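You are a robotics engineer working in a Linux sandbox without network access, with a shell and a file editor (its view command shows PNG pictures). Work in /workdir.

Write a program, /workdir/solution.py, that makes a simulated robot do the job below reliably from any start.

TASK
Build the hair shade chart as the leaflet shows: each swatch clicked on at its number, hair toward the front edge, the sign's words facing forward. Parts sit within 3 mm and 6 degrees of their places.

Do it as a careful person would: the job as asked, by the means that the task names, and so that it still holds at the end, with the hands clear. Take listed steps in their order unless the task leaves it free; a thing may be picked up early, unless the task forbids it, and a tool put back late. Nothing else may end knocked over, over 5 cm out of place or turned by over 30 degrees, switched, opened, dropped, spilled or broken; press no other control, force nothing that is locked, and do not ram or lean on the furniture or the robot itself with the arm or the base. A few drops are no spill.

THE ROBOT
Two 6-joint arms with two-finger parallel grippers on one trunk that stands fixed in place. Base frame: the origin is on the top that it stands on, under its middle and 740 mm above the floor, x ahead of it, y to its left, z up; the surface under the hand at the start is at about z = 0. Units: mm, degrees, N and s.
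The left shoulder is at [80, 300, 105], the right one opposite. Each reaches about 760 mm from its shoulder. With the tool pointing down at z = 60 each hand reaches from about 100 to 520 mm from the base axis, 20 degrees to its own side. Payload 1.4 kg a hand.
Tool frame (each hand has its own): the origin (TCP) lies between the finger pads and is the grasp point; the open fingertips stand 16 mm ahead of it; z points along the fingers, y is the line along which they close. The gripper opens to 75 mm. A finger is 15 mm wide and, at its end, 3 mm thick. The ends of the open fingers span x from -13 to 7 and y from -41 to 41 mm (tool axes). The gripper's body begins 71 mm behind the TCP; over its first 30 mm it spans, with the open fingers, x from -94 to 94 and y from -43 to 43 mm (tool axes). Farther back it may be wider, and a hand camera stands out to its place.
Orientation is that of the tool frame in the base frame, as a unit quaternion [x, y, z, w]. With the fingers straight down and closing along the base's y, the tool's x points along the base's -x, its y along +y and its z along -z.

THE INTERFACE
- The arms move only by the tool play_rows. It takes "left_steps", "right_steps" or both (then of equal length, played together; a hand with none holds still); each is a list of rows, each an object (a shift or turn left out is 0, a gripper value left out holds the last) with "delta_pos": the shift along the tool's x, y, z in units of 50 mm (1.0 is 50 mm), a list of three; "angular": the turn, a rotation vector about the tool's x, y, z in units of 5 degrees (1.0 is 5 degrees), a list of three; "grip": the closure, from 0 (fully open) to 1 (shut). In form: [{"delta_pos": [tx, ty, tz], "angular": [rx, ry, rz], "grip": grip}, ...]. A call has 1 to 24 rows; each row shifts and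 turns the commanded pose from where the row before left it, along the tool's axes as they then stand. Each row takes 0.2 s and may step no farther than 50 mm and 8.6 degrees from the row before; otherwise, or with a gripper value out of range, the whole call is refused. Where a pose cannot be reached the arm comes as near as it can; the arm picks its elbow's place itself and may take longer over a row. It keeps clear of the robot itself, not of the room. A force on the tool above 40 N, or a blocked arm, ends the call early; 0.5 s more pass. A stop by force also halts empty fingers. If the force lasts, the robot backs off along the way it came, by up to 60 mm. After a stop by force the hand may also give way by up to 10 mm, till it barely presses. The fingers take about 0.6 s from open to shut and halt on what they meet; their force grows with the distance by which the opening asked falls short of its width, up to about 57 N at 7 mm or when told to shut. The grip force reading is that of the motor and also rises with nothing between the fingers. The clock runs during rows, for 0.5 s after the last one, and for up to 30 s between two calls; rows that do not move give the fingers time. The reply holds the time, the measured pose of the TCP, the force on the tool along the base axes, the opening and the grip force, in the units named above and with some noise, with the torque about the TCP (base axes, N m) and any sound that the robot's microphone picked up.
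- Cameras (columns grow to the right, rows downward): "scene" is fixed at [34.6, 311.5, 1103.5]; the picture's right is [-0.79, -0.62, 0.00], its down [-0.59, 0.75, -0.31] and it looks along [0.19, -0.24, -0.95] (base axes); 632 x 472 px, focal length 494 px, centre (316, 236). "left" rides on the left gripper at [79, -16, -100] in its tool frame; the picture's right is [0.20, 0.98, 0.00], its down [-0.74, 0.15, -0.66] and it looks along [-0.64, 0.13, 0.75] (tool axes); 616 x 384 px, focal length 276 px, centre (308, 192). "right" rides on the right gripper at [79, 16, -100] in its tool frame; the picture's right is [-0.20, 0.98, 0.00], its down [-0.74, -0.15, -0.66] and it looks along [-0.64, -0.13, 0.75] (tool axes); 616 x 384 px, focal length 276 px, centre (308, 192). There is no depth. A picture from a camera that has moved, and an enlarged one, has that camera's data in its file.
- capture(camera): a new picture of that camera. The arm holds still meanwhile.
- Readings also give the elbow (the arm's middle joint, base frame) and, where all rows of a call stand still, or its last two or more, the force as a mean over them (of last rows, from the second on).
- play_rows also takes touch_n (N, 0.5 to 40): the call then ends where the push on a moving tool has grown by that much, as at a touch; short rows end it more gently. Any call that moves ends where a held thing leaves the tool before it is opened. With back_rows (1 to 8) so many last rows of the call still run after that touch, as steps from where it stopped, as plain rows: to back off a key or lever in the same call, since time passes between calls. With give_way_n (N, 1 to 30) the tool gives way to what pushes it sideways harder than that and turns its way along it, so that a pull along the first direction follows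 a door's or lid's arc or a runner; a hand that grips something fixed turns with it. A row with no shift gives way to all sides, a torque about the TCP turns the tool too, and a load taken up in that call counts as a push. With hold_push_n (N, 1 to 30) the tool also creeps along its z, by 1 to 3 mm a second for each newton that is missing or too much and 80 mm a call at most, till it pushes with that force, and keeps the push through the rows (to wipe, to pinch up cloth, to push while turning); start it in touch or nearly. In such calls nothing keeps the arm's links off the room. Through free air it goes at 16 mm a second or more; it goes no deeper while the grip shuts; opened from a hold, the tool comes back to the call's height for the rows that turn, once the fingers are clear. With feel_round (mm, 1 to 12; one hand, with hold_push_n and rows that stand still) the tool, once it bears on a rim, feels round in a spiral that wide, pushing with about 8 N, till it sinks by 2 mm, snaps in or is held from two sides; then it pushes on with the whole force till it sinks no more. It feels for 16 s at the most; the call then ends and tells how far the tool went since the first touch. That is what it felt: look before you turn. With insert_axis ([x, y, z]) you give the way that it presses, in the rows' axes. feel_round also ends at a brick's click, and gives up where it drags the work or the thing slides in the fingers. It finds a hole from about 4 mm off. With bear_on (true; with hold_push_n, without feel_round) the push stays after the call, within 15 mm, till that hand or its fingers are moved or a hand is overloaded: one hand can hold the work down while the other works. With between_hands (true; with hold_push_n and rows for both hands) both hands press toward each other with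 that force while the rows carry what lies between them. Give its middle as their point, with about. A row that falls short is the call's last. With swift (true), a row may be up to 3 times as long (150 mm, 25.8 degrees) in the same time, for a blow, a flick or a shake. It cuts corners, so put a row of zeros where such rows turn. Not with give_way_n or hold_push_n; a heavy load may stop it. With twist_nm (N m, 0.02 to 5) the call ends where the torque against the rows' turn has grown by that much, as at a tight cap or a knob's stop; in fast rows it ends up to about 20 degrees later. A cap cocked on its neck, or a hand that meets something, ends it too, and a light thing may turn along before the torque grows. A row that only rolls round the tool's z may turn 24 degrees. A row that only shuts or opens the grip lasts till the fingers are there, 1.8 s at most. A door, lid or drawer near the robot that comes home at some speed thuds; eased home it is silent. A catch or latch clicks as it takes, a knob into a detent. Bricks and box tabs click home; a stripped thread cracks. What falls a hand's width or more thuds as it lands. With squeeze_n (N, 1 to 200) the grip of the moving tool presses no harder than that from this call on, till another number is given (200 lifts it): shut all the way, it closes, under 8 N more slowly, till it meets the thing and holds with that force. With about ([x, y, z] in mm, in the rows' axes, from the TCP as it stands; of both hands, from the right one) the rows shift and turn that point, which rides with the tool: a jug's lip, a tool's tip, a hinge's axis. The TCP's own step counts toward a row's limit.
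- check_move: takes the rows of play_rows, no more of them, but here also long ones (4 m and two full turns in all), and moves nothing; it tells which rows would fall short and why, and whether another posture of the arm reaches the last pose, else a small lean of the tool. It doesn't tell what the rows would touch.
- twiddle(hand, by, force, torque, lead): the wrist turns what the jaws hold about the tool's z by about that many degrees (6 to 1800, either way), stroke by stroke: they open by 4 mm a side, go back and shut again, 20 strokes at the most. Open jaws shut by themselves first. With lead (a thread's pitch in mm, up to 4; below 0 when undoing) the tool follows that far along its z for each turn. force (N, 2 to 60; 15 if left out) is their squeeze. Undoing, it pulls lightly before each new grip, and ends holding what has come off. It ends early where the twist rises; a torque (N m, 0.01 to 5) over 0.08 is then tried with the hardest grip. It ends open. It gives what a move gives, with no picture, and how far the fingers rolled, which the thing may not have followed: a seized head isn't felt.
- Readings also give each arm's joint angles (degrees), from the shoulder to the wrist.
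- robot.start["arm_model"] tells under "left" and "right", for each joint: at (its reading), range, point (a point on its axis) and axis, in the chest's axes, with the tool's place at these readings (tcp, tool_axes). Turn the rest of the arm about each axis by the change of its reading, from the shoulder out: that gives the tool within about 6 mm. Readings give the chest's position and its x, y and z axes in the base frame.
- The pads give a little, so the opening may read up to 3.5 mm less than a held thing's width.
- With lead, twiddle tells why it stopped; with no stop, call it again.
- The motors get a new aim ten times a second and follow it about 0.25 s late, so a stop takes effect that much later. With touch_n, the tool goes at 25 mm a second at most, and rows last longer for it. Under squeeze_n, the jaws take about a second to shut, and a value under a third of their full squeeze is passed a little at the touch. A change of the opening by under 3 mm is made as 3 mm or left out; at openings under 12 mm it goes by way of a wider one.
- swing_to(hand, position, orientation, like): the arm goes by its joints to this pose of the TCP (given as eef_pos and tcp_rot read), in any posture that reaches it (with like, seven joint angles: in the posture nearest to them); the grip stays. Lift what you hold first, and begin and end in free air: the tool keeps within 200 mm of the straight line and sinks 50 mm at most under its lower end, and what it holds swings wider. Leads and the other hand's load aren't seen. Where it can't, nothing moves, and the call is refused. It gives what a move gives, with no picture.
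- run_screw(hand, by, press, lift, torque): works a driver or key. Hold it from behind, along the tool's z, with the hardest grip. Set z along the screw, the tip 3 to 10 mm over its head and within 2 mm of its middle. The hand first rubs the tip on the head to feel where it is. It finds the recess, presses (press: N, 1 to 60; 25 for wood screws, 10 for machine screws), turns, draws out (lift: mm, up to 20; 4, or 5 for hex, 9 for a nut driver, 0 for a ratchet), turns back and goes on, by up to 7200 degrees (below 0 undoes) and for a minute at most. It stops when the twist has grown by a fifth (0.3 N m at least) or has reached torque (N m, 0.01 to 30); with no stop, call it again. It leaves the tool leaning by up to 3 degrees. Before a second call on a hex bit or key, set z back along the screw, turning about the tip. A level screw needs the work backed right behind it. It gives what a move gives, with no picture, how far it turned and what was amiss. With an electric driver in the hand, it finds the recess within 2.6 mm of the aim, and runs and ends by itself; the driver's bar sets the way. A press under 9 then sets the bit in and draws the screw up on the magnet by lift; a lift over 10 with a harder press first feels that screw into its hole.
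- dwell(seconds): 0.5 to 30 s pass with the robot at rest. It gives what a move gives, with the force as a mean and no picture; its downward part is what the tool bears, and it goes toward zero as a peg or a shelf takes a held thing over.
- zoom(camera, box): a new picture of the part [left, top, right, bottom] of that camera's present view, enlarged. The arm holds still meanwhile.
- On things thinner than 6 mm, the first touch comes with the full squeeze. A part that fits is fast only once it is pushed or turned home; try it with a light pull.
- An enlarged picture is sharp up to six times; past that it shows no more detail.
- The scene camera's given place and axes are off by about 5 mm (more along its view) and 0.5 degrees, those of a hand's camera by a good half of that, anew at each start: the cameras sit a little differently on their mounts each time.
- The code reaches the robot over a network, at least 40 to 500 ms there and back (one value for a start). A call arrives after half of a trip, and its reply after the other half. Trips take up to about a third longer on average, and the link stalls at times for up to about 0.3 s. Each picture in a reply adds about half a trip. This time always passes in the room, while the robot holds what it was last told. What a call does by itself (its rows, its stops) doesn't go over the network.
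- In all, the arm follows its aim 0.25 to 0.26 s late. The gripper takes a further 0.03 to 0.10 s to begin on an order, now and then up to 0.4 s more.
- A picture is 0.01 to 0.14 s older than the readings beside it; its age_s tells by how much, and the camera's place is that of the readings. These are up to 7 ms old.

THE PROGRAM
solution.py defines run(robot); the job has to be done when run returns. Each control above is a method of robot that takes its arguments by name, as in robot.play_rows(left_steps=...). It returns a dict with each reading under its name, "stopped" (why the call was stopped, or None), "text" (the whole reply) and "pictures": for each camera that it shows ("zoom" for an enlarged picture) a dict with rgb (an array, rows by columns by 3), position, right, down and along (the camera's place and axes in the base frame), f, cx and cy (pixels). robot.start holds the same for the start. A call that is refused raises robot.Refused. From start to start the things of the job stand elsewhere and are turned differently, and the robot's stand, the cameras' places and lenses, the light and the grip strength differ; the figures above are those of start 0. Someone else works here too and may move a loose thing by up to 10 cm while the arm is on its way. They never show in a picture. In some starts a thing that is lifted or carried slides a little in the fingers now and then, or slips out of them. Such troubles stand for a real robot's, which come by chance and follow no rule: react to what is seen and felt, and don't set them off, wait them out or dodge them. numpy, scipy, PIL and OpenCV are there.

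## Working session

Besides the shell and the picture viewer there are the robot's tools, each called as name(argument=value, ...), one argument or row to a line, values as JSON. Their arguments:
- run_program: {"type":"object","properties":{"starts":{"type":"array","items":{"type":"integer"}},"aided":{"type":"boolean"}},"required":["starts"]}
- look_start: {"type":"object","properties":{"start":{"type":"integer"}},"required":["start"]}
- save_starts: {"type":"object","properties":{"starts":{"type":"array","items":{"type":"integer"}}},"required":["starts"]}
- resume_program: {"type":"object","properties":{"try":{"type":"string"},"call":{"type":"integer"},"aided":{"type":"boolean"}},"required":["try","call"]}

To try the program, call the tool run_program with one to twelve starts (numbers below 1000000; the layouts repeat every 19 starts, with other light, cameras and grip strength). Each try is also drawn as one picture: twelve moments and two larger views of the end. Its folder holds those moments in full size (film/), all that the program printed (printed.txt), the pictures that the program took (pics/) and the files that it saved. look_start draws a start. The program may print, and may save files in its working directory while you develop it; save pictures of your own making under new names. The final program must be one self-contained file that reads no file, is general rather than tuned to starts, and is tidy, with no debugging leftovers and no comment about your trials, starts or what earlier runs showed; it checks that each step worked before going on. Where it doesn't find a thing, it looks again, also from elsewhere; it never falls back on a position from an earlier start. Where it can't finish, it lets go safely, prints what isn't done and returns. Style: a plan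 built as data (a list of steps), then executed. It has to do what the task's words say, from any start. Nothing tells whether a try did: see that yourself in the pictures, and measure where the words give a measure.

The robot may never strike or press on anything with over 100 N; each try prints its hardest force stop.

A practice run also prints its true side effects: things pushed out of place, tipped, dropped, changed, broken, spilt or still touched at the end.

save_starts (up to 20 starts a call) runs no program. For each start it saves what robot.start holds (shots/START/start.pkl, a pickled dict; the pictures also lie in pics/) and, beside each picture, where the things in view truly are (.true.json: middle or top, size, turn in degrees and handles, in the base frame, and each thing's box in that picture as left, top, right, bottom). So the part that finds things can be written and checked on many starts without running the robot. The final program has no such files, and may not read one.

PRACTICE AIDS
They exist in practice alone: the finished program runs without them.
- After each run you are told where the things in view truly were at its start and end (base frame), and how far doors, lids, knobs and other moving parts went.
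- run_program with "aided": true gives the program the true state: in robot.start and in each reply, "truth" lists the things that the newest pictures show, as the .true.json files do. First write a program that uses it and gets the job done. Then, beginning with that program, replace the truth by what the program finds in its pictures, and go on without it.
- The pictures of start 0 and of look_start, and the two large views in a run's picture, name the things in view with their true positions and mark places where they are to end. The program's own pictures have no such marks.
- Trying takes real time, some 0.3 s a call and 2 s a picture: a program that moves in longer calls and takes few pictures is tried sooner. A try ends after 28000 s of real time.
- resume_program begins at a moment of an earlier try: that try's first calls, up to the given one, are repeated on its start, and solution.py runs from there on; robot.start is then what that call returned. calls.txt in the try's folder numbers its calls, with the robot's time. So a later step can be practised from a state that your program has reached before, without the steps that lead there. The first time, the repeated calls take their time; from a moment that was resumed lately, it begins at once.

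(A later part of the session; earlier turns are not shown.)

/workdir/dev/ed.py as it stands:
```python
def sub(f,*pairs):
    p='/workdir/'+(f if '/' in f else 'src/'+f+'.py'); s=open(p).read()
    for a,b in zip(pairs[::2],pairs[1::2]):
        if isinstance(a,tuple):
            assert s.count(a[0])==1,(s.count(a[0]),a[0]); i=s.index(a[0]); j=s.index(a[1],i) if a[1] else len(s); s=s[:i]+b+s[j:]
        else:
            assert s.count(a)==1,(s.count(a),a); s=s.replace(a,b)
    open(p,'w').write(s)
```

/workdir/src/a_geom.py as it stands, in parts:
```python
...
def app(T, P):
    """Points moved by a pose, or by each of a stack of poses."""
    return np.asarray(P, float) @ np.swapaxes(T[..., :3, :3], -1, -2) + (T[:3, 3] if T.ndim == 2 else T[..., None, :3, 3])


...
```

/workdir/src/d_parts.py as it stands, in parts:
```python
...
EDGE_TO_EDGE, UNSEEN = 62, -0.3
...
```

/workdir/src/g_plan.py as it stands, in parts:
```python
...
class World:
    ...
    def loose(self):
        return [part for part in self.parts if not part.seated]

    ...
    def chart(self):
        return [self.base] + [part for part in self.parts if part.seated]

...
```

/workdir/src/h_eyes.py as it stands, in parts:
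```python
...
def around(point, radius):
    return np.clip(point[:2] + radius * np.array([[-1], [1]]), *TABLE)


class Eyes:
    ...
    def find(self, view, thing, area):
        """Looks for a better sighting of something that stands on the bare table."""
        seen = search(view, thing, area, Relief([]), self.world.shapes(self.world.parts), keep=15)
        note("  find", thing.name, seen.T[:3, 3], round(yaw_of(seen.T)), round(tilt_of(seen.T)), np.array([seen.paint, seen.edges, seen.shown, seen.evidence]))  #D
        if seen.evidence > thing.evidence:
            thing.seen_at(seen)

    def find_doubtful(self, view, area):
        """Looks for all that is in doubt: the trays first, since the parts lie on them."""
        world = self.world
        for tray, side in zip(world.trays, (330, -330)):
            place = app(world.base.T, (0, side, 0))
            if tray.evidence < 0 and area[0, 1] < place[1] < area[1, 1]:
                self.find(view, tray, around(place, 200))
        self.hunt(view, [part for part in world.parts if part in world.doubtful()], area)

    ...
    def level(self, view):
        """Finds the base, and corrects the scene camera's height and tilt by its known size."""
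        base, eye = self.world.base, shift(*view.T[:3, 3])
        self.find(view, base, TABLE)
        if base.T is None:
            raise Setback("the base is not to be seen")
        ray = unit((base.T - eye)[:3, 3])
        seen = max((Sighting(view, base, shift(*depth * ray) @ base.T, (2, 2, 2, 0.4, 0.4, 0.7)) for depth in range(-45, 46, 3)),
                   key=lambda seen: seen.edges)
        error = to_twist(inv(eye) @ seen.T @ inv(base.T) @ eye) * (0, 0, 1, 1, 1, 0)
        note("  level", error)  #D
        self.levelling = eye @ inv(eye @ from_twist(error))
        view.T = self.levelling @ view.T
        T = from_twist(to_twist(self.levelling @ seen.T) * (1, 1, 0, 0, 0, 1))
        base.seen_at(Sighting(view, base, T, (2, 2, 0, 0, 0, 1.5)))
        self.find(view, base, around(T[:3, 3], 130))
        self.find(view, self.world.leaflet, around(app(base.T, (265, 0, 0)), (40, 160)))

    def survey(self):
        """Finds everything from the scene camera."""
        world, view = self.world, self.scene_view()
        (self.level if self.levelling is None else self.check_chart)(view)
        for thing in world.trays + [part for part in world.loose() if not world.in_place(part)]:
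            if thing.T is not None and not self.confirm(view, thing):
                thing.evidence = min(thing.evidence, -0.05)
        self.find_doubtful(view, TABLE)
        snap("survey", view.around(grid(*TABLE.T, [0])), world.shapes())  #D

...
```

```bash
cd /workdir && cat src/g_plan.py src/d_parts.py
```

```text
# ---------------------------------------------------------------- what is where, and how to move it

ROBOT = Shape([], soft=[block(0, 0, 116, 116, 0, 70), block(0, 0, 80, 80, 0, 1000)]
              + [block(60, y, *size) for y in (-300, 300) for size in ((86, 44, 0, 150), (66, 66, 0, 150), (44, 86, 0, 150), (80, 210, 0, 20))])
HOLDER = Shape([], soft=[block(0, y, 30, 16, 0, 14) for y in (-70, 70)])
GRIPPER = Shape([], soft=[(-32, 8, -25, 25, -11, 16), (-62, 13, -37, 37, -40, -11), (-94, 16, -45, 45, -71, -40),
                          (-96, 110, -60, 60, -260, -71)])
HOVER, STAND_OFF = 30, 70


class World:
    def __init__(self, parts):
        self.base, self.leaflet, self.trays = Base("base"), Leaflet("leaflet"), [Tray("left tray"), Tray("right tray")]
        self.parts, self.things = parts, [self.base, *self.trays, self.leaflet, *parts]
        self.holder = []

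    def shapes(self, things=None, without=None):
        return [(t.shape, t.T) for t in (self.things if things is None else things) if t.T is not None and t is not without]

    def loose(self):
        return [part for part in self.parts if not part.seated]

    def doubtful(self):
        return [thing for thing in self.trays + self.loose() if thing.evidence < 0]

    def chart(self):
        return [self.base] + [part for part in self.parts if part.seated]

    def landmarks(self):
        return self.chart() + [self.leaflet] + [thing for thing in self.trays + self.loose() if thing.evidence > -0.1]

    def untangle(self):
        """Of two parts that seem to take up the same room, dismisses the less certain."""
        for weak, strong in itertools.combinations(sorted(self.loose(), key=lambda part: part.evidence), 2):
            if len(self.shapes([weak, strong])) == 2 and max(weak.share_within(strong), strong.share_within(weak)) > 0.15:
                weak.dismiss()

    def floor(self):
        return Relief(self.shapes(self.trays + self.chart()) + self.holder * bool(self.parts[-1].blunders))

    def relief(self, *without):
        return Relief(self.shapes([thing for thing in self.things if thing not in without]) + [(ROBOT, np.eye(4))] + self.holder)

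    def seat(self, thing):
        return self.base.T @ thing.seat

    def in_place(self, thing):
        return thing.T is not None and (np.abs(to_twist(inv(self.seat(thing)) @ thing.T)) < (5.5, 5.5, 4, 7, 7, 7)).all()

    def way_in(self, thing):
        """The poses that a part passes on its way to its seat, from where it first hovers."""
        poses = self.base.T @ np.concatenate([[thing.entry.start]] + [leg for leg, _ in thing.entry.legs])
        return [shift(-1 - thing.entry.in_front, 0, 10) @ poses[0], *poses]


class Grips:
    """Ways to hold a thing: the tool's poses in its frame, the widths between the fingers and what each costs."""

    def __init__(self, thing, skew):
        rows, askew = [], turned_about(PINCH, Rx(skew)) @ shift(z=-0.16 * abs(skew))
        for (point, axis, width, cost), sign, angle in itertools.product(thing.pinches, (1, -1), np.arange(0, 360, thing.grip_step)):
            y = sign * np.eye(3)[axis]
            z = rotv(y * np.radians(angle)) @ np.eye(3)[axis - 1]
            R = np.c_[np.cross(y, z), y, z]
            rows.append((pose(R, point - R @ PINCH) @ askew, width, cost + (skew / 9) ** 2))
        self.poses, self.widths, self.costs = map(np.array, zip(*rows))

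    def rate(self, arm, T, others, relief):
        """What it costs an arm to hold the thing at a pose, and to reach some others, in each way; infinite where it can't."""
        cost = np.full(len(self.poses), np.inf)
        tools = T @ self.poses
        ok = np.flatnonzero((tools[:, 2, 2] < -0.3) & (np.abs(tools[:, 2, 1]) < 0.6))
        near = np.clip(arm.chain.ik(pose(Ry(-15) @ DOWN, T[:3, 3])), *arm.chain.limits.T)
        q = arm.correction.readings(np.array([T, *others])[:, None] @ self.poses[ok], near)
        room, bend = arm.chain.room(q).min(0), q[..., 2].min(0) + arm.chain.kink
        strain = 0.08 * np.maximum(0, 8 - room) + np.maximum(0, 3 - bend / 12) ** 2
        ok, q, strain = ok[room > 2], q[0, room > 2], strain[room > 2]
        if not len(ok):
            return cost
        tools = tools[ok]
        fingers = finger_points(2) + np.multiply.outer(self.widths[ok] / 2, np.sign(finger_points(2)) * (0, 1, 0))
        fingers[:, 1::2, 1] += 3.5 * np.sign(fingers[:, 1::2, 1])
        fingers, body = app(tools, fingers), app(tools, BODY)
        tight, close, wide = (relief.clearance(fingers, margin) for margin in (1, 4, 10))
        shanks = fingers[:, finger_points(2)[:, 2] < -15]
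        brushing = sum(fee * (relief.clearance(shanks, margin) < 3) for margin, fee in ((4, 2), (9, 1.4)))
        barely, above = (relief.clearance(body, margin) for margin in (1, 10))
        lever = norm((arm.chain.joints(q)[:, 2] - app(tools, PINCH[None])[:, 0])[:, :2])
        level_gaze = np.maximum(0, (tools @ arm.mount)[:, 2, 2] + 0.35)
        value = (self.costs[ok] + 1.5 * level_gaze + strain + (lever / 190) ** 2 + 0.02 * np.maximum(0, q[:, 0] - 70)
                 + 0.25 * (close < 0) + 0.1 * (wide < 0) + brushing + 0.02 * np.clip(20 - above, 0, 20) + 4 * (above < 7))
        cost[ok] = np.where((tight > 0) & (barely > 4), value, np.inf)
        return cost


# Taking a thing with one arm and grip, and setting it down at a target, which is its seat if the move is final.
# If the target is in the air, the other hand then takes over with a move of its own.
Move = collections.namedtuple("Move", "cost thing arm grip width target final then", defaults=[None])


class Handling:
    """What it costs to take a thing, and to hold it elsewhere, with each arm and grip."""

    def __init__(self, world, arms, thing, ignoring=()):
        self.arms, self.thing, self.relief = arms, thing, world.relief(thing, *ignoring)
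        self.skewed, self.seat = [Grips(thing, skew) for skew in thing.skews], world.seat(thing)
        corners = app(thing.T, thing.shape.corners)
        unsunk = shift(z=max(0, self.relief.under(corners).min() - corners[:, 2].min())) @ thing.T
        takings = np.array([self.rate(unsunk, skew=k) for k in range(len(self.skewed))])
        self.taking, self.best_skew = takings.min(0), takings.argmin(0)
        self.seating = self.rate(self.seat, world.way_in(thing))
        self.hindrance = min(self.taking.min(), 10) + min(self.seating.min(), 10)
        for blunder in thing.blunders:
            alike = (self.skewed[0].poses[:, :3, :3] * blunder.grip[:3, :3]).sum((1, 2)) > 2.95
            self.taking += np.concatenate([(arm is blunder.arm) * (0.2 + 0.5 * alike) for arm in arms])

    def rate(self, T, others=None, skew=0):
        return np.concatenate([self.skewed[skew].rate(arm, T, others or [shift(z=HOVER) @ T], self.relief) for arm in self.arms])

    def resting(self, places):
        return np.array([self.rate(T) for T in places]).reshape(len(places), len(self.taking))

    def cheapest(self, targets, costs):
        """The best move, if there is any, to one of some targets, given what each arm and grip cost from there on."""
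        costs = self.taking + costs
        if not np.isfinite(costs).any():
            return None
        row, column = np.unravel_index(costs.argmin(), costs.shape)
        grips = self.skewed[self.best_skew[column]]
        hand, k = divmod(column, len(grips.poses))
        return Move(costs.min(), self.thing, self.arms[hand], grips.poses[k], grips.widths[k], targets[row], targets[row] is self.seat)


def headroom(thing, T, tool):
    """How far a tool at a thing must rise for its fingers to pass over it."""
    return max(HOVER, app(T, thing.shape.corners)[:, 2].max() - app(tool, PINCH)[2] + 16)


def resting_places(thing, rests, relief, middle):
    """Free, level poses, well within the table's ends, at which a thing can be set down to be taken anew, with their costs."""
    spots = grid(np.arange(110, 520, 12), np.arange(-520, 620, 12))
    level = relief.under(spots)
    anchors = np.r_[grid([130, 330], [-440, -170, 330, 480]), [(140, -40), (140, 70), (230, -140), (330, -300), thing.T[:2, 3]]]
    places, fees = [], []
    for stance, yaw in itertools.product(rests, range(0, 360, 20)):
        T = pose(Rz(yaw) @ stance)
        T[:3, 3] = -np.r_[app(T, thing.middle)[:2], app(T, thing.shape.corners)[:, 2].min()]
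        size = thing.shape.hi - thing.shape.lo
        foot = app(T, grid(*(np.linspace(lo, lo + s, int(s / 16) + 2) for lo, s in zip(thing.shape.lo, size))))
        foot = spots[:, None] + foot[foot[:, 2] < 0.1, :2]
        free = ((relief.under(foot) == level[:, None]) & (relief.under(foot, 10) == level[:, None])).all(1) & (level < 8)
        free &= (np.abs(foot[..., 1] - middle[1]) < 510).all(1)
        roomy = (relief.under(foot, 18) == level[:, None]).all(1)
        if free.any():
            for k in np.unique((norm(spots - anchors[:, None]) + 1e6 * ~free + 40 * ~roomy).argmin(1)):
                places.append(shift(*spots[k], level[k]) @ T)
                fees.append(thing.rest_fee + 0.1 * ~roomy[k] + 0.1 * (level[k] == 0) + norm(spots[k] - thing.T[:2, 3]) / 3000)
    return places, np.reshape(fees, (-1, 1))


def passing_move(ways):
    """A move that holds a thing out for the other hand, which comes from the side and takes it as its seat asks."""
    grips, moves = ways.skewed[0], []
    for (taker, seating), rank in itertools.product(zip(ways.arms, np.split(ways.seating, 2)), range(0, 32, 4)):
        k, side = seating.argsort()[rank], taker.chain.side
        then = Move(seating[k], ways.thing, taker, grips.poses[k], grips.widths[k], ways.seat, True)
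        tools = [pose(Rz(side * yaw) @ Ry(pitch) @ Rz(roll), (300, side * y, 150))
                 for y, yaw, pitch, roll in itertools.product((0, 60), (45, 65, 85), (110, 125), (90, -90))]
        places = [tool @ inv(then.grip) for tool in tools if taker.chain.room(taker.angles(tool @ shift(z=-STAND_OFF))) > 6]
        apart = np.array([GRIPPER.distance(P).min() for P in app(inv(then.grip) @ grips.poses, np.vstack([finger_points(75), BODY]))])
        crowding = np.concatenate([np.where((apart > 18) & (arm is not taker), 20 / np.maximum(apart, 1), np.inf) for arm in ways.arms])
        move = ways.cheapest(places, ways.resting(places) + crowding + then.cost)
        moves += [move._replace(then=then)] if move else []
    return min(moves, key=lambda move: move.cost, default=None)


def onward_move(world, arms, thing):
    """The first move of the cheapest way to a thing's seat, by way of resting places if need be."""
    ways = Handling(world, arms, thing)
    best = ways.cheapest([ways.seat], ways.seating[None])
    for rests, patience in (thing.rests[:1], 0.2), (thing.rests, 1.8):
        if best and best.cost < ways.taking.min() + thing.rest_fee + patience:
            break
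        places, fees = resting_places(thing, rests, ways.relief, world.base.T[:3, 3])
        there, from_grip = ways.resting(places), ways.seating
        for _ in range(4):
            from_place = fees + (there + from_grip).min(1, keepdims=True)
            from_grip = np.minimum(from_grip, (there + from_place).min(0, initial=np.inf))
        best = ways.cheapest([ways.seat, *places], np.vstack([ways.seating, there + from_place]))
    return best or passing_move(ways)


def clearing_move(world, arms, thing):
    """If loose parts are much in a thing's way, a move that sets aside the one that is most to blame."""
    def spot(part):
        return app(part.T, part.middle)

    def hindrance(ignoring):
        return Handling(world, arms, thing, ignoring).hindrance

    loose = [part for part in world.loose() if part.T is not None]
    near = [part for part in loose if part.small and part is not thing and not world.in_place(part)
            and norm(spot(part) - [spot(thing), world.seat(thing)[:3, 3]]).min() < 140]
    if not near or hindrance([]) < hindrance(near) + 1.3:
        return None
    for part in sorted(near, key=lambda part: hindrance([part]) - hindrance([other for other in near if other is not part]))[:2]:
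        ways = Handling(world, arms, part)
        places, fees = resting_places(part, part.rests[:2], ways.relief, world.base.T[:3, 3])
        others = np.array([spot(other) for other in loose + [thing] * 2 if other is not part])
        crowding = [[2 * np.maximum(0, 1 - norm(others - app(T, part.middle)) / 150).sum()] for T in places]
        move = ways.cheapest(places, ways.resting(places) + fees + np.reshape(crowding, fees.shape))
        if move and ways.taking.min() < hindrance([]) - hindrance(near) + 0.5:
            return move
    return None


def route(arm, goal, relief, width):
    """Joint angles to pass through, so that the hand and its load stay above everything on the way."""
    points = np.vstack([finger_points(arm.width), finger_points(width), BODY])
    if arm.held:
        points = np.vstack([points] + [app(arm.hold, coat(box, 0, 14)[:, :3]) for box in arm.held.shape.boxes])
    ends, (stand, offsets, rest) = np.array([arm.aim - arm.droop, goal]), arm.correction.errors(goal)

    def lack(start, end, margin, wanted):
        poses = stand @ arm.chain.fk(np.linspace(start, end, 40) + offsets) @ rest
        return max(0, (wanted - relief.clearance(app(poses, points), margin)).max())

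    def raised(height):
        upright = arm.chain.ik(shift(z=height) @ arm.chain.fk(ends))
        return np.where(arm.chain.room(upright)[:, None] > 2, upright, ends - height / 7 * np.eye(6)[1])

    options = [ends, *map(raised, (15, 30, 50, 75, 110))]
    options += [ends + tuck * (REST - ends) * (0, 1, 1, 1, 1, 0) - rise * np.eye(6)[1] for tuck in (0.4, 1) for rise in (5, 15, 25)]
    arch = 13 * np.minimum(1, 0.3 + 3 * np.sin(np.linspace(0, np.pi, 40)))
    faults = [lack(ends[0], up, 5, 0) + lack(up, over, 10, arch) + lack(over, goal, 5, 0) for up, over in options]
    best = np.argmin(faults + 0.3 * np.arange(len(options)))
    if best > 5 or faults[best] > 2: note("   ROUTE", arm.held and arm.held.name, best, np.array(faults), arm.chain.fk(ends)[:, :3, 3].ravel())  #D
    return [*options[best], goal]


# ---------------------------------------------------------------- the things of the job


def ink(text):
    """Unpacks the darkness (0 to 3) of a print, row by row."""
    return np.frombuffer(zlib.decompress(base64.b64decode(text)), np.uint8).astype(float)


NUMBER_INK = ink(
    "eNrNWO2S4yAMQ+b93/kC/pIN+XE7t712ZrdJXMBYlmwyxo8+APja7yAyJZ7L+sCu55T40SQDcsQz4JnJLaMaxtWwroohHRlvI/A2Ajqf+/hsam9t"
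    "ecX7mNvLbeAN6vUOxTbhJXDjsx9CioCyHZ5ArZDM3BPBsbEF4+EIgqNg//ZNjt7fdgdGmQ1rGloDPtX2b7pb+8eia2x45tSNVXfZS91gBSGA+jgi"
    "LygRODu9EppJWRlR0J1LMuoJQ9m5ZzsRLHmwL5AZMAtT2u3FgFytGjKr9JmQi56Oz3V6tW4idfY+wikgviDfw6i/hdZzOBGFg4kURsW2BE5DtAZQ"
    "6tvfya9tmM3gI+QwrGVtZmWw4bP9MSc1yZLn4HB/edw7oxCMoupjeYXgCsD6n4ZxUKuP0AFuoDVsPYyQPoNZFIKcOw2kolHmiGo0FUZKnxu8FK2p"
    "e40q0if4GqguhEYjPVOo6vycmexc7rhklNInxAJOhqCHqCFrUfKGqpeHHb1HcdlGUlCsm0AYBgGFusHkX+faf2RdLZZ5syVjynmjGhM6HzJUy5JV"
< truncated lines 257-261 >
...sNdg==").reshape(12, -1)
SIGN_INK = ink(
    "eNq1UwGOwzAIw+b/f74Yk1u6rGt3uqFKSRNsDIGIUwMRl8bV6RUC4PAZdoI5Dc4Dgi8CM3EgHuGvibmKxE6s6zpcuHiDeOAY76Toeifm55XYpCCQ"
    "iof+C/2vYrB4Yu6CBQpXEJkMPIseJVbu9bH0Z8KMVSZ6ndfhDAVi1RZGYFet4FWz9h2K/TozmB6XpuqMCjQWvXz5pNx2YnRz0I4lONpdx1rD9F3Q"
    "kbw9K7K/Ay9gASLObHWuhBKkEVRSmY9+qINynluh1yID/bxOhTYrFrGHZzmtgcou7dHwJNlxvAKPURG+m6L6ASsm4GznDQ79etWpedf1I8OdMfmL"
    "8YvEX6nEPqE3EBsD8A8yfjvqB21vA0w=")

# The leaflet's chart, back row first: the strip's place, its rail's colour and, from the left, each shade's
# number, dot colour and hair colour. Colours are shares of white.
CHART = {
    "natural": (64, (.60, .47, .43), [
        ("1.0", (.24, .23, .24), (.10, .09, .09)), ("4.0", (.39, .30, .27), (.19, .13, .10)),
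        ("7.0", (.88, .73, .51), (.61, .46, .30)), ("10.0", (1.0, .98, .92), (.82, .77, .66))]),
    "warm": (-20, (1.0, .66, .43), [
        ("5.6", (.76, .29, .28), (.37, .08, .07)), ("6.4", (.98, .52, .32), (.70, .30, .16)),
        ("8.3", (1.0, .85, .41), (.70, .49, .19)), ("9.5", (1.0, .78, .85), (.80, .48, .56))]),
    "fashion": (-104, (.58, .43, .80), [
        ("V2", (.48, .31, .79), (.21, .10, .38)), ("B1", (.30, .40, .91), (.16, .24, .58)),
        ("T3", (.31, .78, .80), (.11, .44, .45)), ("S1", (.82, .84, .88), (.42, .43, .46))]),
}
COLUMNS = (78, 26, -26, -78)
INK, PAPER, GOLD = "ink", "paper", "gold"
WHITE, GREEN, WOOD = (.95, .95, .95), (.34, .45, .37), (.80, .70, .52)
SLATE, SOOT, PURPLE = (.40, .40, .41), (.30, .27, .27), (.22, .14, .38)
UP, BELOW, FRONT, BACK = (0, 0, 1), (0, 0, -1), (-1, 0, 0), (1, 0, 0)
BASE_TOP, PLATE, PEG_X, SOCKET_X, SOCKET_Y, SLOT_FOOT = 16, 4.2, 13, 127.8, 100, 16
EDGE_TO_EDGE, UNSEEN = 62, -0.3
PINS = [(row[0] - 4, y) for row in CHART.values() for y in (-109, 109)]


def facing(points, normal):
    return np.c_[points, np.tile(normal, (len(points), 1))]


def coat(box, inset=2.5, step=9):
    """Points with their normals on all faces of a box."""
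    box, faces = np.reshape(box, (3, 2)), []
    spans = [np.linspace(lo + inset, hi - inset, max(2, round((hi - lo) / step))) for lo, hi in box]
    for a, side in itertools.product(range(3), range(2)):
        faces.append(facing(grid(*spans[:a], [box[a, side]], *spans[a + 1:]), (2 * side - 1) * np.eye(3)[a]))
    return np.vstack(faces)


class Entry:
    """How a part goes into its seat: it is aimed at a start on the base, coming from some way in front of it,
    and is then led along some legs, each a list of poses and a height.

    The probes are points of the part. They are aimed within some millimetres in x and y, and must end each leg
    less than its height above their seat. If not, all is tried again, shifted by the next nudge.
    """

    RING = np.array([(0, 0), (0, 0), (1, 0), (-1, 0), (0, 1), (0, -1), (2, 0), (-2, 0)])

    def __init__(self, start, legs, probes, within, nudge, in_front=0, speed=0.1):
        self.start, self.legs, self.probes, self.within = start, legs, probes, within
        self.nudges, self.in_front, self.speed = nudge * self.RING, in_front, speed


class Thing:
    """Something on the table, with its pose T once it has been found.

    paint: (colour, points with normals). stances: the ways it can lie, of which the first `usual` are likely.
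    proof, proof_seated: the score of a sighting that leaves no doubt, anywhere and in its seat. disproof: one that shows it absent.
    evidence: how far its last sighting went beyond the proof. glimpse: its pose and score at the scene camera's last check.
    mirages: where, and from where, it seemed to be but was not. blunders: the moves with it that went wrong.
    rests: the ways it may be set down. pinches: (point, closing axis, width, cost). seat: its place on the base.
    skews: the angles by which the fingers may lean off its faces, which come square as they shut.
    berth: how far it is drawn away from the leaflet when it is lifted.
    """

    stances = rests = [np.eye(3)]
    pinches, skews, seat, middle, clicks, small = (), [0], None, np.zeros(3), False, False
    swivel, usual, proof, proof_seated, disproof = 180, 1, 1.1, 0.95, 1
    grip_step, rest_fee, berth = 7.5, 1, 0

    def __init__(self, name):
        self.name, self.blunders, self.mirages, self.effort = name, [], [], 0
        self.clicked = self.stuck = False
        self.glimpse = np.eye(4), np.inf
        self.lose()

    def lose(self):
        self.T, self.evidence, self.clues, self.seated = None, UNSEEN, [], False

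    def dismiss(self):
        """Gives up its pose as a false one."""
        note("  DISMISS", self.name, self.T[:3, 3])  #D
        self.mirages += [(app(T, self.middle), view.T[:3, 3]) for view, T in self.clues[:1]]
        self.lose()

    def core(self):
        """Points spread through its main parts."""
        return app(self.T, np.vstack([grid(*np.linspace(*box.T, 7)[1::2].T) for box in self.shape.boxes[:2]]))

    def share_within(self, other):
        """How much of it lies within another thing."""
        return (other.shape.distance(app(inv(other.T), self.core())) < 0).mean()

    def marks(self, view, T):
        """How well the fine detail agrees with a pose: above 0 for, below 0 against."""
        return 0.0

    def refuge(self, width):
        """Where it is put back, if need be, now that it has been taken at some width."""
        return self.T

    def twins(self):
        """The motions that leave its outer form as it is."""
        return [np.eye(4)]

    def seen_at(self, sighting):
        """Takes a new pose, turned the way that the fine detail in the last few views speaks for."""
        T, self.evidence = sighting.T, sighting.evidence
        clues = [(sighting.view, T)] + self.clues[:3]
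        twin = max(self.twins(), key=lambda twin: sum(0.6 ** age * self.marks(v, P @ twin) for age, (v, P) in enumerate(clues)))
        self.T, self.clues = T @ twin, [(v, P @ twin) for v, P in clues]


class Base(Thing):
    swivel, proof = 40, 0.9
    shape = Shape([block(0, 0, 296, 260, 0, 14), block(0, 0, 292, 256, 14, BASE_TOP)]
                  + [wall for s in (-1, 1) for wall in frame_of(SOCKET_X, s * SOCKET_Y, 26.6, 26.6, 3.9, BASE_TOP, 28)],
                  [(x, y, z, r) for x, y in PINS for z, r in ((29, 2.6), (27.3, 4), (BASE_TOP, 4))],
                  [block(x, y, 6, 6, BASE_TOP, 28.8) for x, y in PINS], bevel=0.2)
    paint = [(SLATE, facing(grid(np.linspace(-141, 141, 8), np.linspace(-123, 123, 8), [BASE_TOP]), UP))]


class Tray(Thing):
    swivel, proof = 15, 0.95
    shape = Shape([block(0, 0, 320, 270, 0, 6)], lines=[(grid([-154, 154], [-129, 129], [6])[[0, 1, 3, 2, 0]], UP)])
    paint = [(colour, facing(np.r_[grid([-x, x], np.linspace(-y, y, 7), [6]), grid(np.linspace(-x, x, 9), [-y, y], [6])], UP))
             for colour, x, y in ((GREEN, 148, 123), (WOOD, 157, 132))]


class Leaflet(Thing):
    """Its frame lies in the leaning sheet, at the middle of the lower edge."""

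    swivel, stances, proof = 10, [Ry(-60)], 0.85
    shape = Shape([(0, 302.4, -210.5, 210.5, -1, 0)], soft=[(-4.7, 300, -205, 205, -3, -1)], bevel=0.1,
                  lines=[(grid([x], [-201, 201], [0]), UP) for x in (7.7, 95.3, 183, 270.6)]
                  + [(grid([x, 270], [y], [0]), UP) for x, y in ((8, 201.5), (8, 100.7), (95, 0), (95, -100.7), (8, -201.5))])
    paint = [(SOOT, facing(np.r_[grid([25, 45, 65], [10, 40, -110, -140], [0]), grid([205, 225], [140, 160], [0])], UP)),
             (SLATE, facing(grid([125, 205], [50, -50, -151], [0]), UP)),
             (WHITE, facing(np.r_[grid([15, 45, 70], [-192, -70, -35, 80, 105]), grid([286], [-30, -80, -130, -190])] @ np.eye(2, 3), UP))]


class Strip(Thing):
    """It circles as it is lowered, so that its holes find the pins."""

    shape = Shape([block(0, 0, 80, 240, 0, PLATE), (24.2, 40, -120, 120, PLATE, 20)]
                  + [block(PEG_X, y, 10, 10, PLATE, 11.2) for y in COLUMNS],
                  [(-4, y, PLATE, 4.5) for y in (-109, 109)] + [(-19, y, PLATE + 0.1, 9) for y in COLUMNS], bevel=0.75)
    pinches = [((32.1, y, 12.5), 0, 15.8, abs(y) / 150) for y in (0, -52, 52)] + [((PEG_X, y, 12.5), 1, 10, 5) for y in (-26, 26)]
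    middle, skews = np.array([14, 0, 6]), [0, -7, 7, -14, 14]

    def __init__(self, row):
        super().__init__(row + " strip")
        x, rail, shades = CHART[row]
        self.seat = shift(x, 0, BASE_TOP)
        circling = [self.seat @ shift(*2.2 * Rz(60 * k)[0, :2], 9 - 0.7 * k) for k in range(8)]
        way = [shift(z=9) @ self.seat, *circling, shift(z=-6) @ self.seat]
        self.entry = Entry(shift(z=16.5) @ self.seat, [(way, 6)], grid([-4], [-109, 109], [0]), 1, 1.6, speed=0.05)
        self.paint = ([(rail, facing(grid([29, 36], [-113, -52, 0, 52, 113], [20]), UP)),
                       (WHITE, facing(grid([-34, -10], [-97, -52, 0, 52, 97], [PLATE]), UP))]
                      + [(dot, facing(grid([-23, -15], [y - 4, y + 4], [PLATE]), UP)) for y, (_, dot, _) in zip(COLUMNS, shades)])


class Swatch(Thing):
    clicks, small, proof, proof_seated = True, True, 1.5, 1.35
    stances = [np.eye(3), Rx(90), Rx(-90), Rx(180), Ry(90)]
    rests = [np.eye(3), Ry(90)]
    shape = Shape([block(0, 0, 19, 22, 0, 17)], soft=[(-40, -16, -11, 11, 0, 11), (-16, -9, -8, 8, 0, 11), (-48, -40, -7, 7, 0, 5)],
                  lines=[(grid([-5.2, 5.2], [-5.2, 5.2], [0])[[0, 1, 3, 2, 0]], BELOW)],
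                  tube=[(-50, 4.9, 2.6, 3), (-46, 7, 3.7, 3.3), (-40, 9.4, 4.5, 3.9), (-34, 11.1, 5, 4.8), (-28, 11.6, 5.4, 5.5),
                        (-20, 10.8, 5.6, 5.9), (-15, 9.3, 5.1, 6.3), (-10, 6.9, 4.4, 6.8)], step=1.5, bevel=0.7)
    pinches = [((-1, 0, 9.5), 1, 22, 0), ((-4, 0, 9.5), 1, 22, 0.02), ((0, 0, 8.5), 2, 17, 0), ((-28, 0, 6.5), 1, 22, 3)]
    middle = np.array([-12, 0, 8])

    def __init__(self, row, column):
        x, _, shades = CHART[row]
        number, _, hair = shades[column]
        super().__init__("swatch " + number)
        self.seat = shift(x + PEG_X, COLUMNS[column], BASE_TOP + PLATE)
        self.entry = Entry(shift(z=10.5) @ self.seat, [([shift(z=-7) @ self.seat], 2.5)], np.zeros((1, 3)), 0.8, 1.4, in_front=4)
        self.number = NUMBER_INK[4 * list(CHART).index(row) + column]
        self.paint = [(hair, coat((-44, -15, -7, 7, 2, 9))), (INK, facing(grid([0], [-3, 0, 3], [17]), UP)),
                      (WHITE, coat(self.shape.boxes[0], 2))]

    def marks(self, view, T):
        label, underside = grid(np.linspace(6, -6, 17), np.linspace(9, -9, 25), [17]), grid(*[np.linspace(-7.5, 7.5, 5)] * 2, [0])
        return view.reads(T, label, UP, self.number) + 0.6 * view.reads(T, underside, BELOW, 1.0 * (np.abs(underside).max(1) < 5))


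class Post(Thing):
    """Its slot opens toward its own -y. It goes in leaning: one corner dips into the socket and is drawn to its walls."""

    stances, usual, proof, proof_seated, small = [np.eye(3), Ry(90), Ry(20)], 2, 1.5, 0.9, True
    rests = [np.eye(3)] + [Ry(90) @ Rz(turn) for turn in (0, 90, 180, 270)]
    shape = Shape([block(0, 0, 18, 18, 0, 70)], step=1.5, bevel=0.7)
    paint = [(GOLD, coat(shape.boxes[0]))]
    pinches = [((0, 0, z), axis, 18, (54 - z) / 150) for z in (54, 40, 16) for axis in (0, 1)]
    middle = np.array([0, 0, 35])

    def __init__(self, name, side):
        super().__init__(name)
        socket, facing_in = shift(SOCKET_X, side * SOCKET_Y, BASE_TOP), pose(Rz(90 - 90 * side))
        self.seat = socket @ facing_in
        way = [socket @ shift(-out, side * out, z) @ turned_about((-9, 9 * side, 0), Ry(-lean) @ Rx(-side * lean)) @ facing_in
               for out, z, lean in ((-3, 15, 6), (-3, 8, 6), (5, 6, 6), (5, 3, 5), (3, 1, 1), (0, -5, 0))]
        self.entry = Entry(way[0], [(way[1:], 4)], np.zeros((1, 3)), 1.3, 1.6)

    def twins(self):
        return [turned_about(self.middle, Rx(flip) @ Rz(turn)) for flip in (0, 180) for turn in (0, 90, 180, 270)]

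    def marks(self, view, T):
        side = view.contrast(T, grid([0], [-9], np.linspace(22, 64, 8)), (0, -1, 0), (5.8, 0, 0))
        foot = view.contrast(T, grid([0], [-9], [4, 7, 10]), (0, -1, 0), (5.8, 0, 0))
        end = view.contrast(T, grid([-1, 1], [-7, -5], [70]), UP, (5.8, 0, 0))
        return 0.5 * side + 0.5 * end - 0.5 * max(foot, 0)


class Sign(Thing):
    """It goes in one end at a time, the right one first, rubbing to and fro on the post till the slot takes it.

    Lying flat, it can only be taken by its edges, and must be passed on to the other hand.
    """

    proof, disproof, grip_step, rest_fee, berth, beside_holder = 1.4, 0.8, 3.75, 5, 80, None
    seat = shift(SOCKET_X, 0, BASE_TOP + SLOT_FOOT)
    shape = Shape([block(0, 0, 4, 192, 0, 62)], lines=[([(-2, -95, 12), (-2, 95, 12)], FRONT)], bevel=0.3)
    paint = [(PURPLE, facing(grid([-2], [-90, -50, -25, 0, 25, 50, 90], [6]), FRONT)),
             (INK, facing(grid([-2], np.linspace(-75, 75, 11), [33]), FRONT)),
             (WHITE, facing(grid([-2], np.linspace(-90, 90, 7), [18, 57]), FRONT)),
             (PAPER, facing(grid([2], np.linspace(-90, 90, 7), [6, 31, 56]), BACK))]
    pinches = ([((0, y, 52), 0, 4, abs(abs(y) - 45) / 60) for y in range(-60, 61, 15)]
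               + [((x, y, 31), 2, EDGE_TO_EDGE, abs(y) / 200) for x in (-5.5, 5.5) for y in range(-50, 51, 25)])
    middle = np.array([0, 0, 31])

    def __init__(self, name):
        super().__init__(name)
        corners = grid([0], [-96, 96], [0])

        def at(y, z, roll, x=0, yaw=0):
            return self.seat @ shift(x, y, z) @ turned_about(corners[0], Rz(yaw) @ Rx(roll))

        def zigzag(first, last, count, x=0, yaw=0):
            return [at(*place, (-1) ** k * x, (-1) ** k * yaw) for k, place in enumerate(np.linspace(first, last, count))]

        engage = [*zigzag((10, 42, 8), (-1, 42, 8), 9, x=3), at(-4, 42, 6), *zigzag((-4, 42, 4), (-4, 40, 0), 4, yaw=1.7),
                  *zigzag((-3, 39, 0), (2, 36, 0), 4, yaw=1.1), at(0, 34, 0)]
        lower = [*zigzag((0, 24, 0), (0, 6, 0), 3, yaw=0.6), at(0, -4, 0)]
        self.entry = Entry(at(13, 42, 8), [(engage, 47), (lower, 7)], corners, (1.2, 2), np.array([1.5, 2.5]), in_front=20, speed=0.05)

    @property
    def stances(self):
        return [np.eye(3)] + [Ry(lean) for lean in (90, -90, 60, 35, -65, -115, 115) if self.blunders]

    def refuge(self, width):
        if self.beside_holder is None:
            self.beside_holder = self.T @ shift(-34)
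        return self.T if width == EDGE_TO_EDGE else self.beside_holder

    def twins(self):
        return [np.eye(4), turned_about(self.middle, Rx(180))]

    def marks(self, view, T):
        """Where only its blank back shows, it has more likely tipped over than spun round."""
        words = grid([-2], np.linspace(52, 18, 18), np.linspace(88, -88, 89))[:, [0, 2, 1]]
        back = grid([2], np.linspace(-92, 92, 40), np.linspace(4, 58, 12))
        unspun = T[1, 1] * view.faces(T, back, BACK)
        return 2.6 * view.reads(T, words, FRONT, SIGN_INK) + 1.1 * view.is_blank(T, back, BACK) + 0.1 * unspun
```

```bash
cd /workdir && cat dev/x1.py && free -g && nproc && df -h /workdir | tail -1
```

```text
_run = run
def run(robot):
    _S['robot']=robot
    try: _run(robot)
    except Exception: note(traceback.format_exc()); raise
               total        used        free      shared  buff/cache   available
Mem:               3           0           2           0           0           3
Swap:              0           0           0
2
/dev/vda        252G   14G   68G  17% /
```

```bash
cd /workdir && cp -r src keep/src_034pre && cat > /tmp/e.py <<'EOF'
exec(open('/workdir/dev/ed.py').read())
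sub('d_parts', 'EDGE_TO_EDGE, UNSEEN = 62, -0.3', 'EDGE_TO_EDGE, UNSEEN, UNCONFIRMED = 62, -0.3, -0.05')
sub('g_plan', '''        return [thing for thing in self.trays + self.loose() if thing.evidence < 0]''', '''        return [thing for thing in self.fixtures + self.loose() if thing.evidence < 0]''',
 '''        return self.chart() + [self.leaflet] + [thing for thing in self.trays + self.loose() if thing.evidence > -0.1]''',
 '''        return self.chart() + [thing for thing in self.fixtures + self.loose() if thing.evidence >= UNCONFIRMED]''',
 '''        self.parts, self.things = parts, [self.base, *self.trays, self.leaflet, *parts]
        self.holder = []
''', '''        self.fixtures, self.holder = [*self.trays, self.leaflet], []
        self.parts, self.things = parts, [self.base, *self.fixtures, *parts]
''')
sub('h_eyes', '''        for tray, side in zip(world.trays, (330, -330)):
            place = app(world.base.T, (0, side, 0))
            if tray.evidence < 0 and area[0, 1] < place[1] < area[1, 1]:
                self.find(view, tray, around(place, 200))
''', '''        places = app(world.base.T, np.array([(0, 330, 0), (0, -330, 0), (265, 0, 0)]))
        for fixture, place, radius in zip(world.fixtures, places, (200, 200, (40, 160))):
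            if fixture.evidence < 0 and area[0, 1] < place[1] < area[1, 1]:
                self.find(view, fixture, around(place, radius))
''', '''        self.find(view, self.world.leaflet, around(app(base.T, (265, 0, 0)), (40, 160)))
''', '', 'min(thing.evidence, -0.05)', 'min(thing.evidence, UNCONFIRMED)',
'''"""Looks for all that is in doubt: the trays first, since the parts lie on them."""''', '''"""Looks for all that is in doubt: first the trays beside the base and the leaflet behind it, then the parts."""''')
EOF
python3 /tmp/e.py && cat dev/t28.py && (python3 dev/t28.py 330033,80 > /tmp/a.txt 2>&1 & python3 dev/t28.py 27,925553 > /tmp/b.txt 2>&1; wait; cat /tmp/a.txt /tmp/b.txt)
```

```text
# replays get_ready from recorded pictures, choosing each picture by the joint angles
exec(open('/workdir/dev/lib.py').read())
def one(r,s):
    global note, snap
    d=rundir(r,s); o=f'/workdir/v/w{s}'; os.makedirs(o,exist_ok=True); os.chdir(o); os.system('rm -f *.jpg *.pkl')
    log=open('l.txt','w'); looks=[]
    def note(*a):
        print(*[' '.join(str(x).split()) if isinstance(x,np.ndarray) else x for x in a],file=log,flush=True)
        if a[0]=='  look': looks.append(a[6])
    def snap(*a): _S['n']+=1; _snap(*a)
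    _S['n']=0; R=_S['robot']=Replay(d,s); b=Builder(R,make_parts()); P=pictures(d); at=[0]; t=time.process_time()
    def sweep(arm,q,width=None):
        c=[(np.abs(arm.chain.ik(readT(p[2],arm.hand))-q).max()//5,not(k+1<len(P) and 'zoom' in P[k+1][3]),k) for k,p in enumerate(P[:90]) if p[1]==arm.hand and 'zoom' not in p[3]]
        at[0]=min(c)[2]; b.link.state=P[at[0]][2]
    def view(cam,zoom=1):
        whole=loadpic(P[at[0]][3])
        return View(whole if zoom==1 else stitch(whole,[loadpic(p[3]) for p in itertools.takewhile(lambda p:'zoom' in p[3],P[at[0]+1:])],zoom))
    def survey():
        at[0]=[p[1] for p in P].index('scene'); b.link.state=P[at[0]][2]; b.eyes.survey()
    b.sweep,b.link.view,b.survey,b.clear_away=sweep,view,survey,lambda but=None:0
    b.get_ready(); del b.sweep,b.link.view,b.survey,b.clear_away; _S['n']=0; checkpoint(b,'')
    off,E=errors(b.world,s); e=np.array(list(E.values())); ok=norm(e)<5
    sh=lambda n:n.replace('swatch ','').replace(' strip','')
    print(s,'rms',np.round(np.sqrt((e[ok]**2).mean(0)),1),'doubt',*[sh(p.name)+'?'*(p.T is None) for p in b.world.things if p.T is None or p in b.world.doubtful()],'| bad',*[sh(k)+str(np.round(v)) for k,v in E.items() if norm(v)>=5 and not (k[-2:] in('B1','T3','S1','.0') and 45<norm(v)<57)],'| trays',*[np.round(app(b.world.M,t.T[:3,3])[:2]) for t in b.world.trays if t.T is not None],'looks',*['%d'%(100*x) for x in looks],'cpu %.0f'%(time.process_time()-t),flush=True)
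a=sys.argv[1]
for r,s in (SURVEYS[::-1][int(a[1])::2] if a[0]=='h' else [x for x in SURVEYS if str(x[1]) in a.split(',')]): one(r,s)
330033 rms [0.4 0.4 0.5] doubt | bad | trays [335. 381.] [ 335. -240.] looks 50 56 65 77 81 74 72 65 69 72 cpu 151
80 rms [0.4 0.4 0.4] doubt | bad | trays [330. 116.] [ 336. -240.] looks 52 61 65 80 79 72 66 63 57 51 cpu 148
27 rms [0.6 0.7 0.4] doubt | bad warm[ 3.  6. -6.] | trays [335. 379.] [ 335. -240.] looks 56 64 66 79 77 67 67 63 59 70 cpu 104
925553 rms [0.7 0.6 0.4] doubt | bad | trays [336. 391.] [ 339. -247.] looks 64 70 66 77 79 78 74 66 68 77 cpu 157
```

```bash
cd /workdir && grep -n "tray\|leaflet\| look \|base" v/w80/l.txt | cut -c1-220; echo; grep -n "tray\|leaflet" v/w330033/l.txt | cut -c1-200;  grep -n "tray\|leaflet" v/w925553/l.txt | cut -c1-200
```

```text
1:  find base [341.68 79.53 -0. ] -4 0 [0.57 0.57 0.54 0.24]
3:  find base [347.44 87.45 0. ] -4 0 [0.6 0.69 0.54 0.39]
4:  find left tray [251.73 391.04 -0. ] 0 0 [ 0.24 0.63 0.42 -0.08]
5:  find right tray [ 335.96 -238.79 -0. ] 0 0 [ 0.3 0.6 1. -0.05]
6:  find leaflet [539.62 53.74 5.57] 0 60 [0.35 0.67 0.79 0.17]
27:  look right False [ 6.79 -1.84 3.01 -2.38 0.15 -1.18] sigma [19.3 17.76 15.48 2.94 2.78 2.94] 0.52 1695
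28:  look right False [ 0.83 -0.59 1.19 0.02 -0.33 0.65] sigma [3.81 3.8 2.95 0.81 0.84 0.66] 0.61 1144
29:  look right False [0.02 3.49 0.67 0.32 0.33 0.15] sigma [3.61 4.03 3.24 0.75 0.8 0.66] 0.65 755
30:  review right tray [ 0.69 0.67 -0. 0. -0. 0.05] [0.48 0.74 0. 0.85] [ 335.96 -238.79 -0. ]
47:  look right False [-4.51 0.69 -0.44 0.19 0.09 0.12] sigma [3.54 3.99 2.67 0.6 0.62 0.57] 0.8 1281
48:  review right tray [ 0.03 0.25 0. 0. -0. -0.24] [0.41 0.92 0. 0.4 ] [ 336.65 -238.12 -0. ]
61:  look right False [ 1.59 -2.28 0.41 -0.24 -0.71 -0.1 ] sigma [3.6 2.93 2.87 0.61 0.59 0.55] 0.79 516
66:  look left False [ 5.83 0.41 3.44 2.39 1.66 -1.11] sigma [19.28 17.75 15.43 2.94 2.78 2.94] 0.72 1835
67:  look left False [-0.62 1.86 0.98 0.53 0.5 -0.22] sigma [3.79 3.78 2.91 0.81 0.84 0.65] 0.66 2271
68:  look left False [-1.55 -1.87 0.98 -0.49 0.09 -0.18] sigma [3.61 4.03 3.17 0.75 0.8 0.66] 0.63 1581
70:  look left False [-2.07 -8.75 7.75 -2.26 0.1 0. ] sigma [3.25 3.59 2.49 0.58 0.58 0.57] 0.58 1544
71:  review left tray [ 3.48 -1.78 -0. -0. 0. 0.07] [0.26 0.38 0. 0.64] [251.73 391.04 -0. ]
72:  DISMISS left tray [251.73 391.04 -0. ]
76:  find left tray [332.39 118.79 0. ] 0 0 [0.27 0.78 0.33 0.09]
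77:  look left False [-1.93 4.21 -2.33 0.21 -0.55 0.29] sigma [3.51 3.01 2.85 0.61 0.58 0.55] 0.51 1080

4:  find left tray [341.06 367.63 -0. ] -1 0 [ 0.3 0.48 0.95 -0.17]
5:  find right tray [ 336.95 -253.09 0. ] -1 0 [ 0.28 0.59 0.65 -0.08]
6:  find leaflet [488.58 14.67 5.57] 1 60 [ 0.27 0.48 0.26 -0.1 ]
31:  review right tray [-0.55 -0.62 -0. 0. -0. 0.17] [0.52 0.87 0. 0.67] [ 336.95 -253.09 0. ]
39:  find leaflet [519.57 36.57 5.57] 1 60 [0.34 0.59 0.41 0.08]
51:  review right tray [ 0.04 0.18 -0. -0. 0. 0.01] [0.43 0.92 0. 0.45] [ 336.4 -253.71 0. ]
76:  review left tray [-0.49 0.28 -0. -0. 0. 0.26] [0.47 0.84 0. 0.71] [341.06 367.63 -0. ]
81:  review left tray [-0.41 -0.34 -0. -0. -0. 0.03] [0.38 0.9 0. 0.43] [340.57 367.91 -0. ]
4:  find left tray [359.77 384.67 -0. ] 1 0 [0.37 0.66 0.96 0.08]
5:  find right tray [ 611.39 -385.44 0. ] 0 0 [ 0.19 0.44 0.54 -0.33]
6:  find leaflet [551.75 9.85 5.57] -1 60 [ 0.3 0.62 0.14 -0.15]
30:  find right tray [ 364.58 -252.91 0. ] 1 0 [0.55 0.63 0.86 0.23]
31:  find leaflet [547.32 7.53 5.57] -1 60 [0.39 0.65 0.5 0.19]
48:  review right tray [ 0.04 -0.16 -0. 0. 0. 0.11] [0.43 0.93 0. 0.43] [ 364.58 -252.91 0. ]
74:  review left tray [ 0.23 0.11 0. -0. -0. -0.11] [0.44 0.71 0. 0.82] [359.77 384.67 -0. ]
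79:  review left tray [ 0.01 0.21 -0. -0. 0. -0.03] [0.33 0.89 0. 0.39] [360. 384.79 0. ]
```

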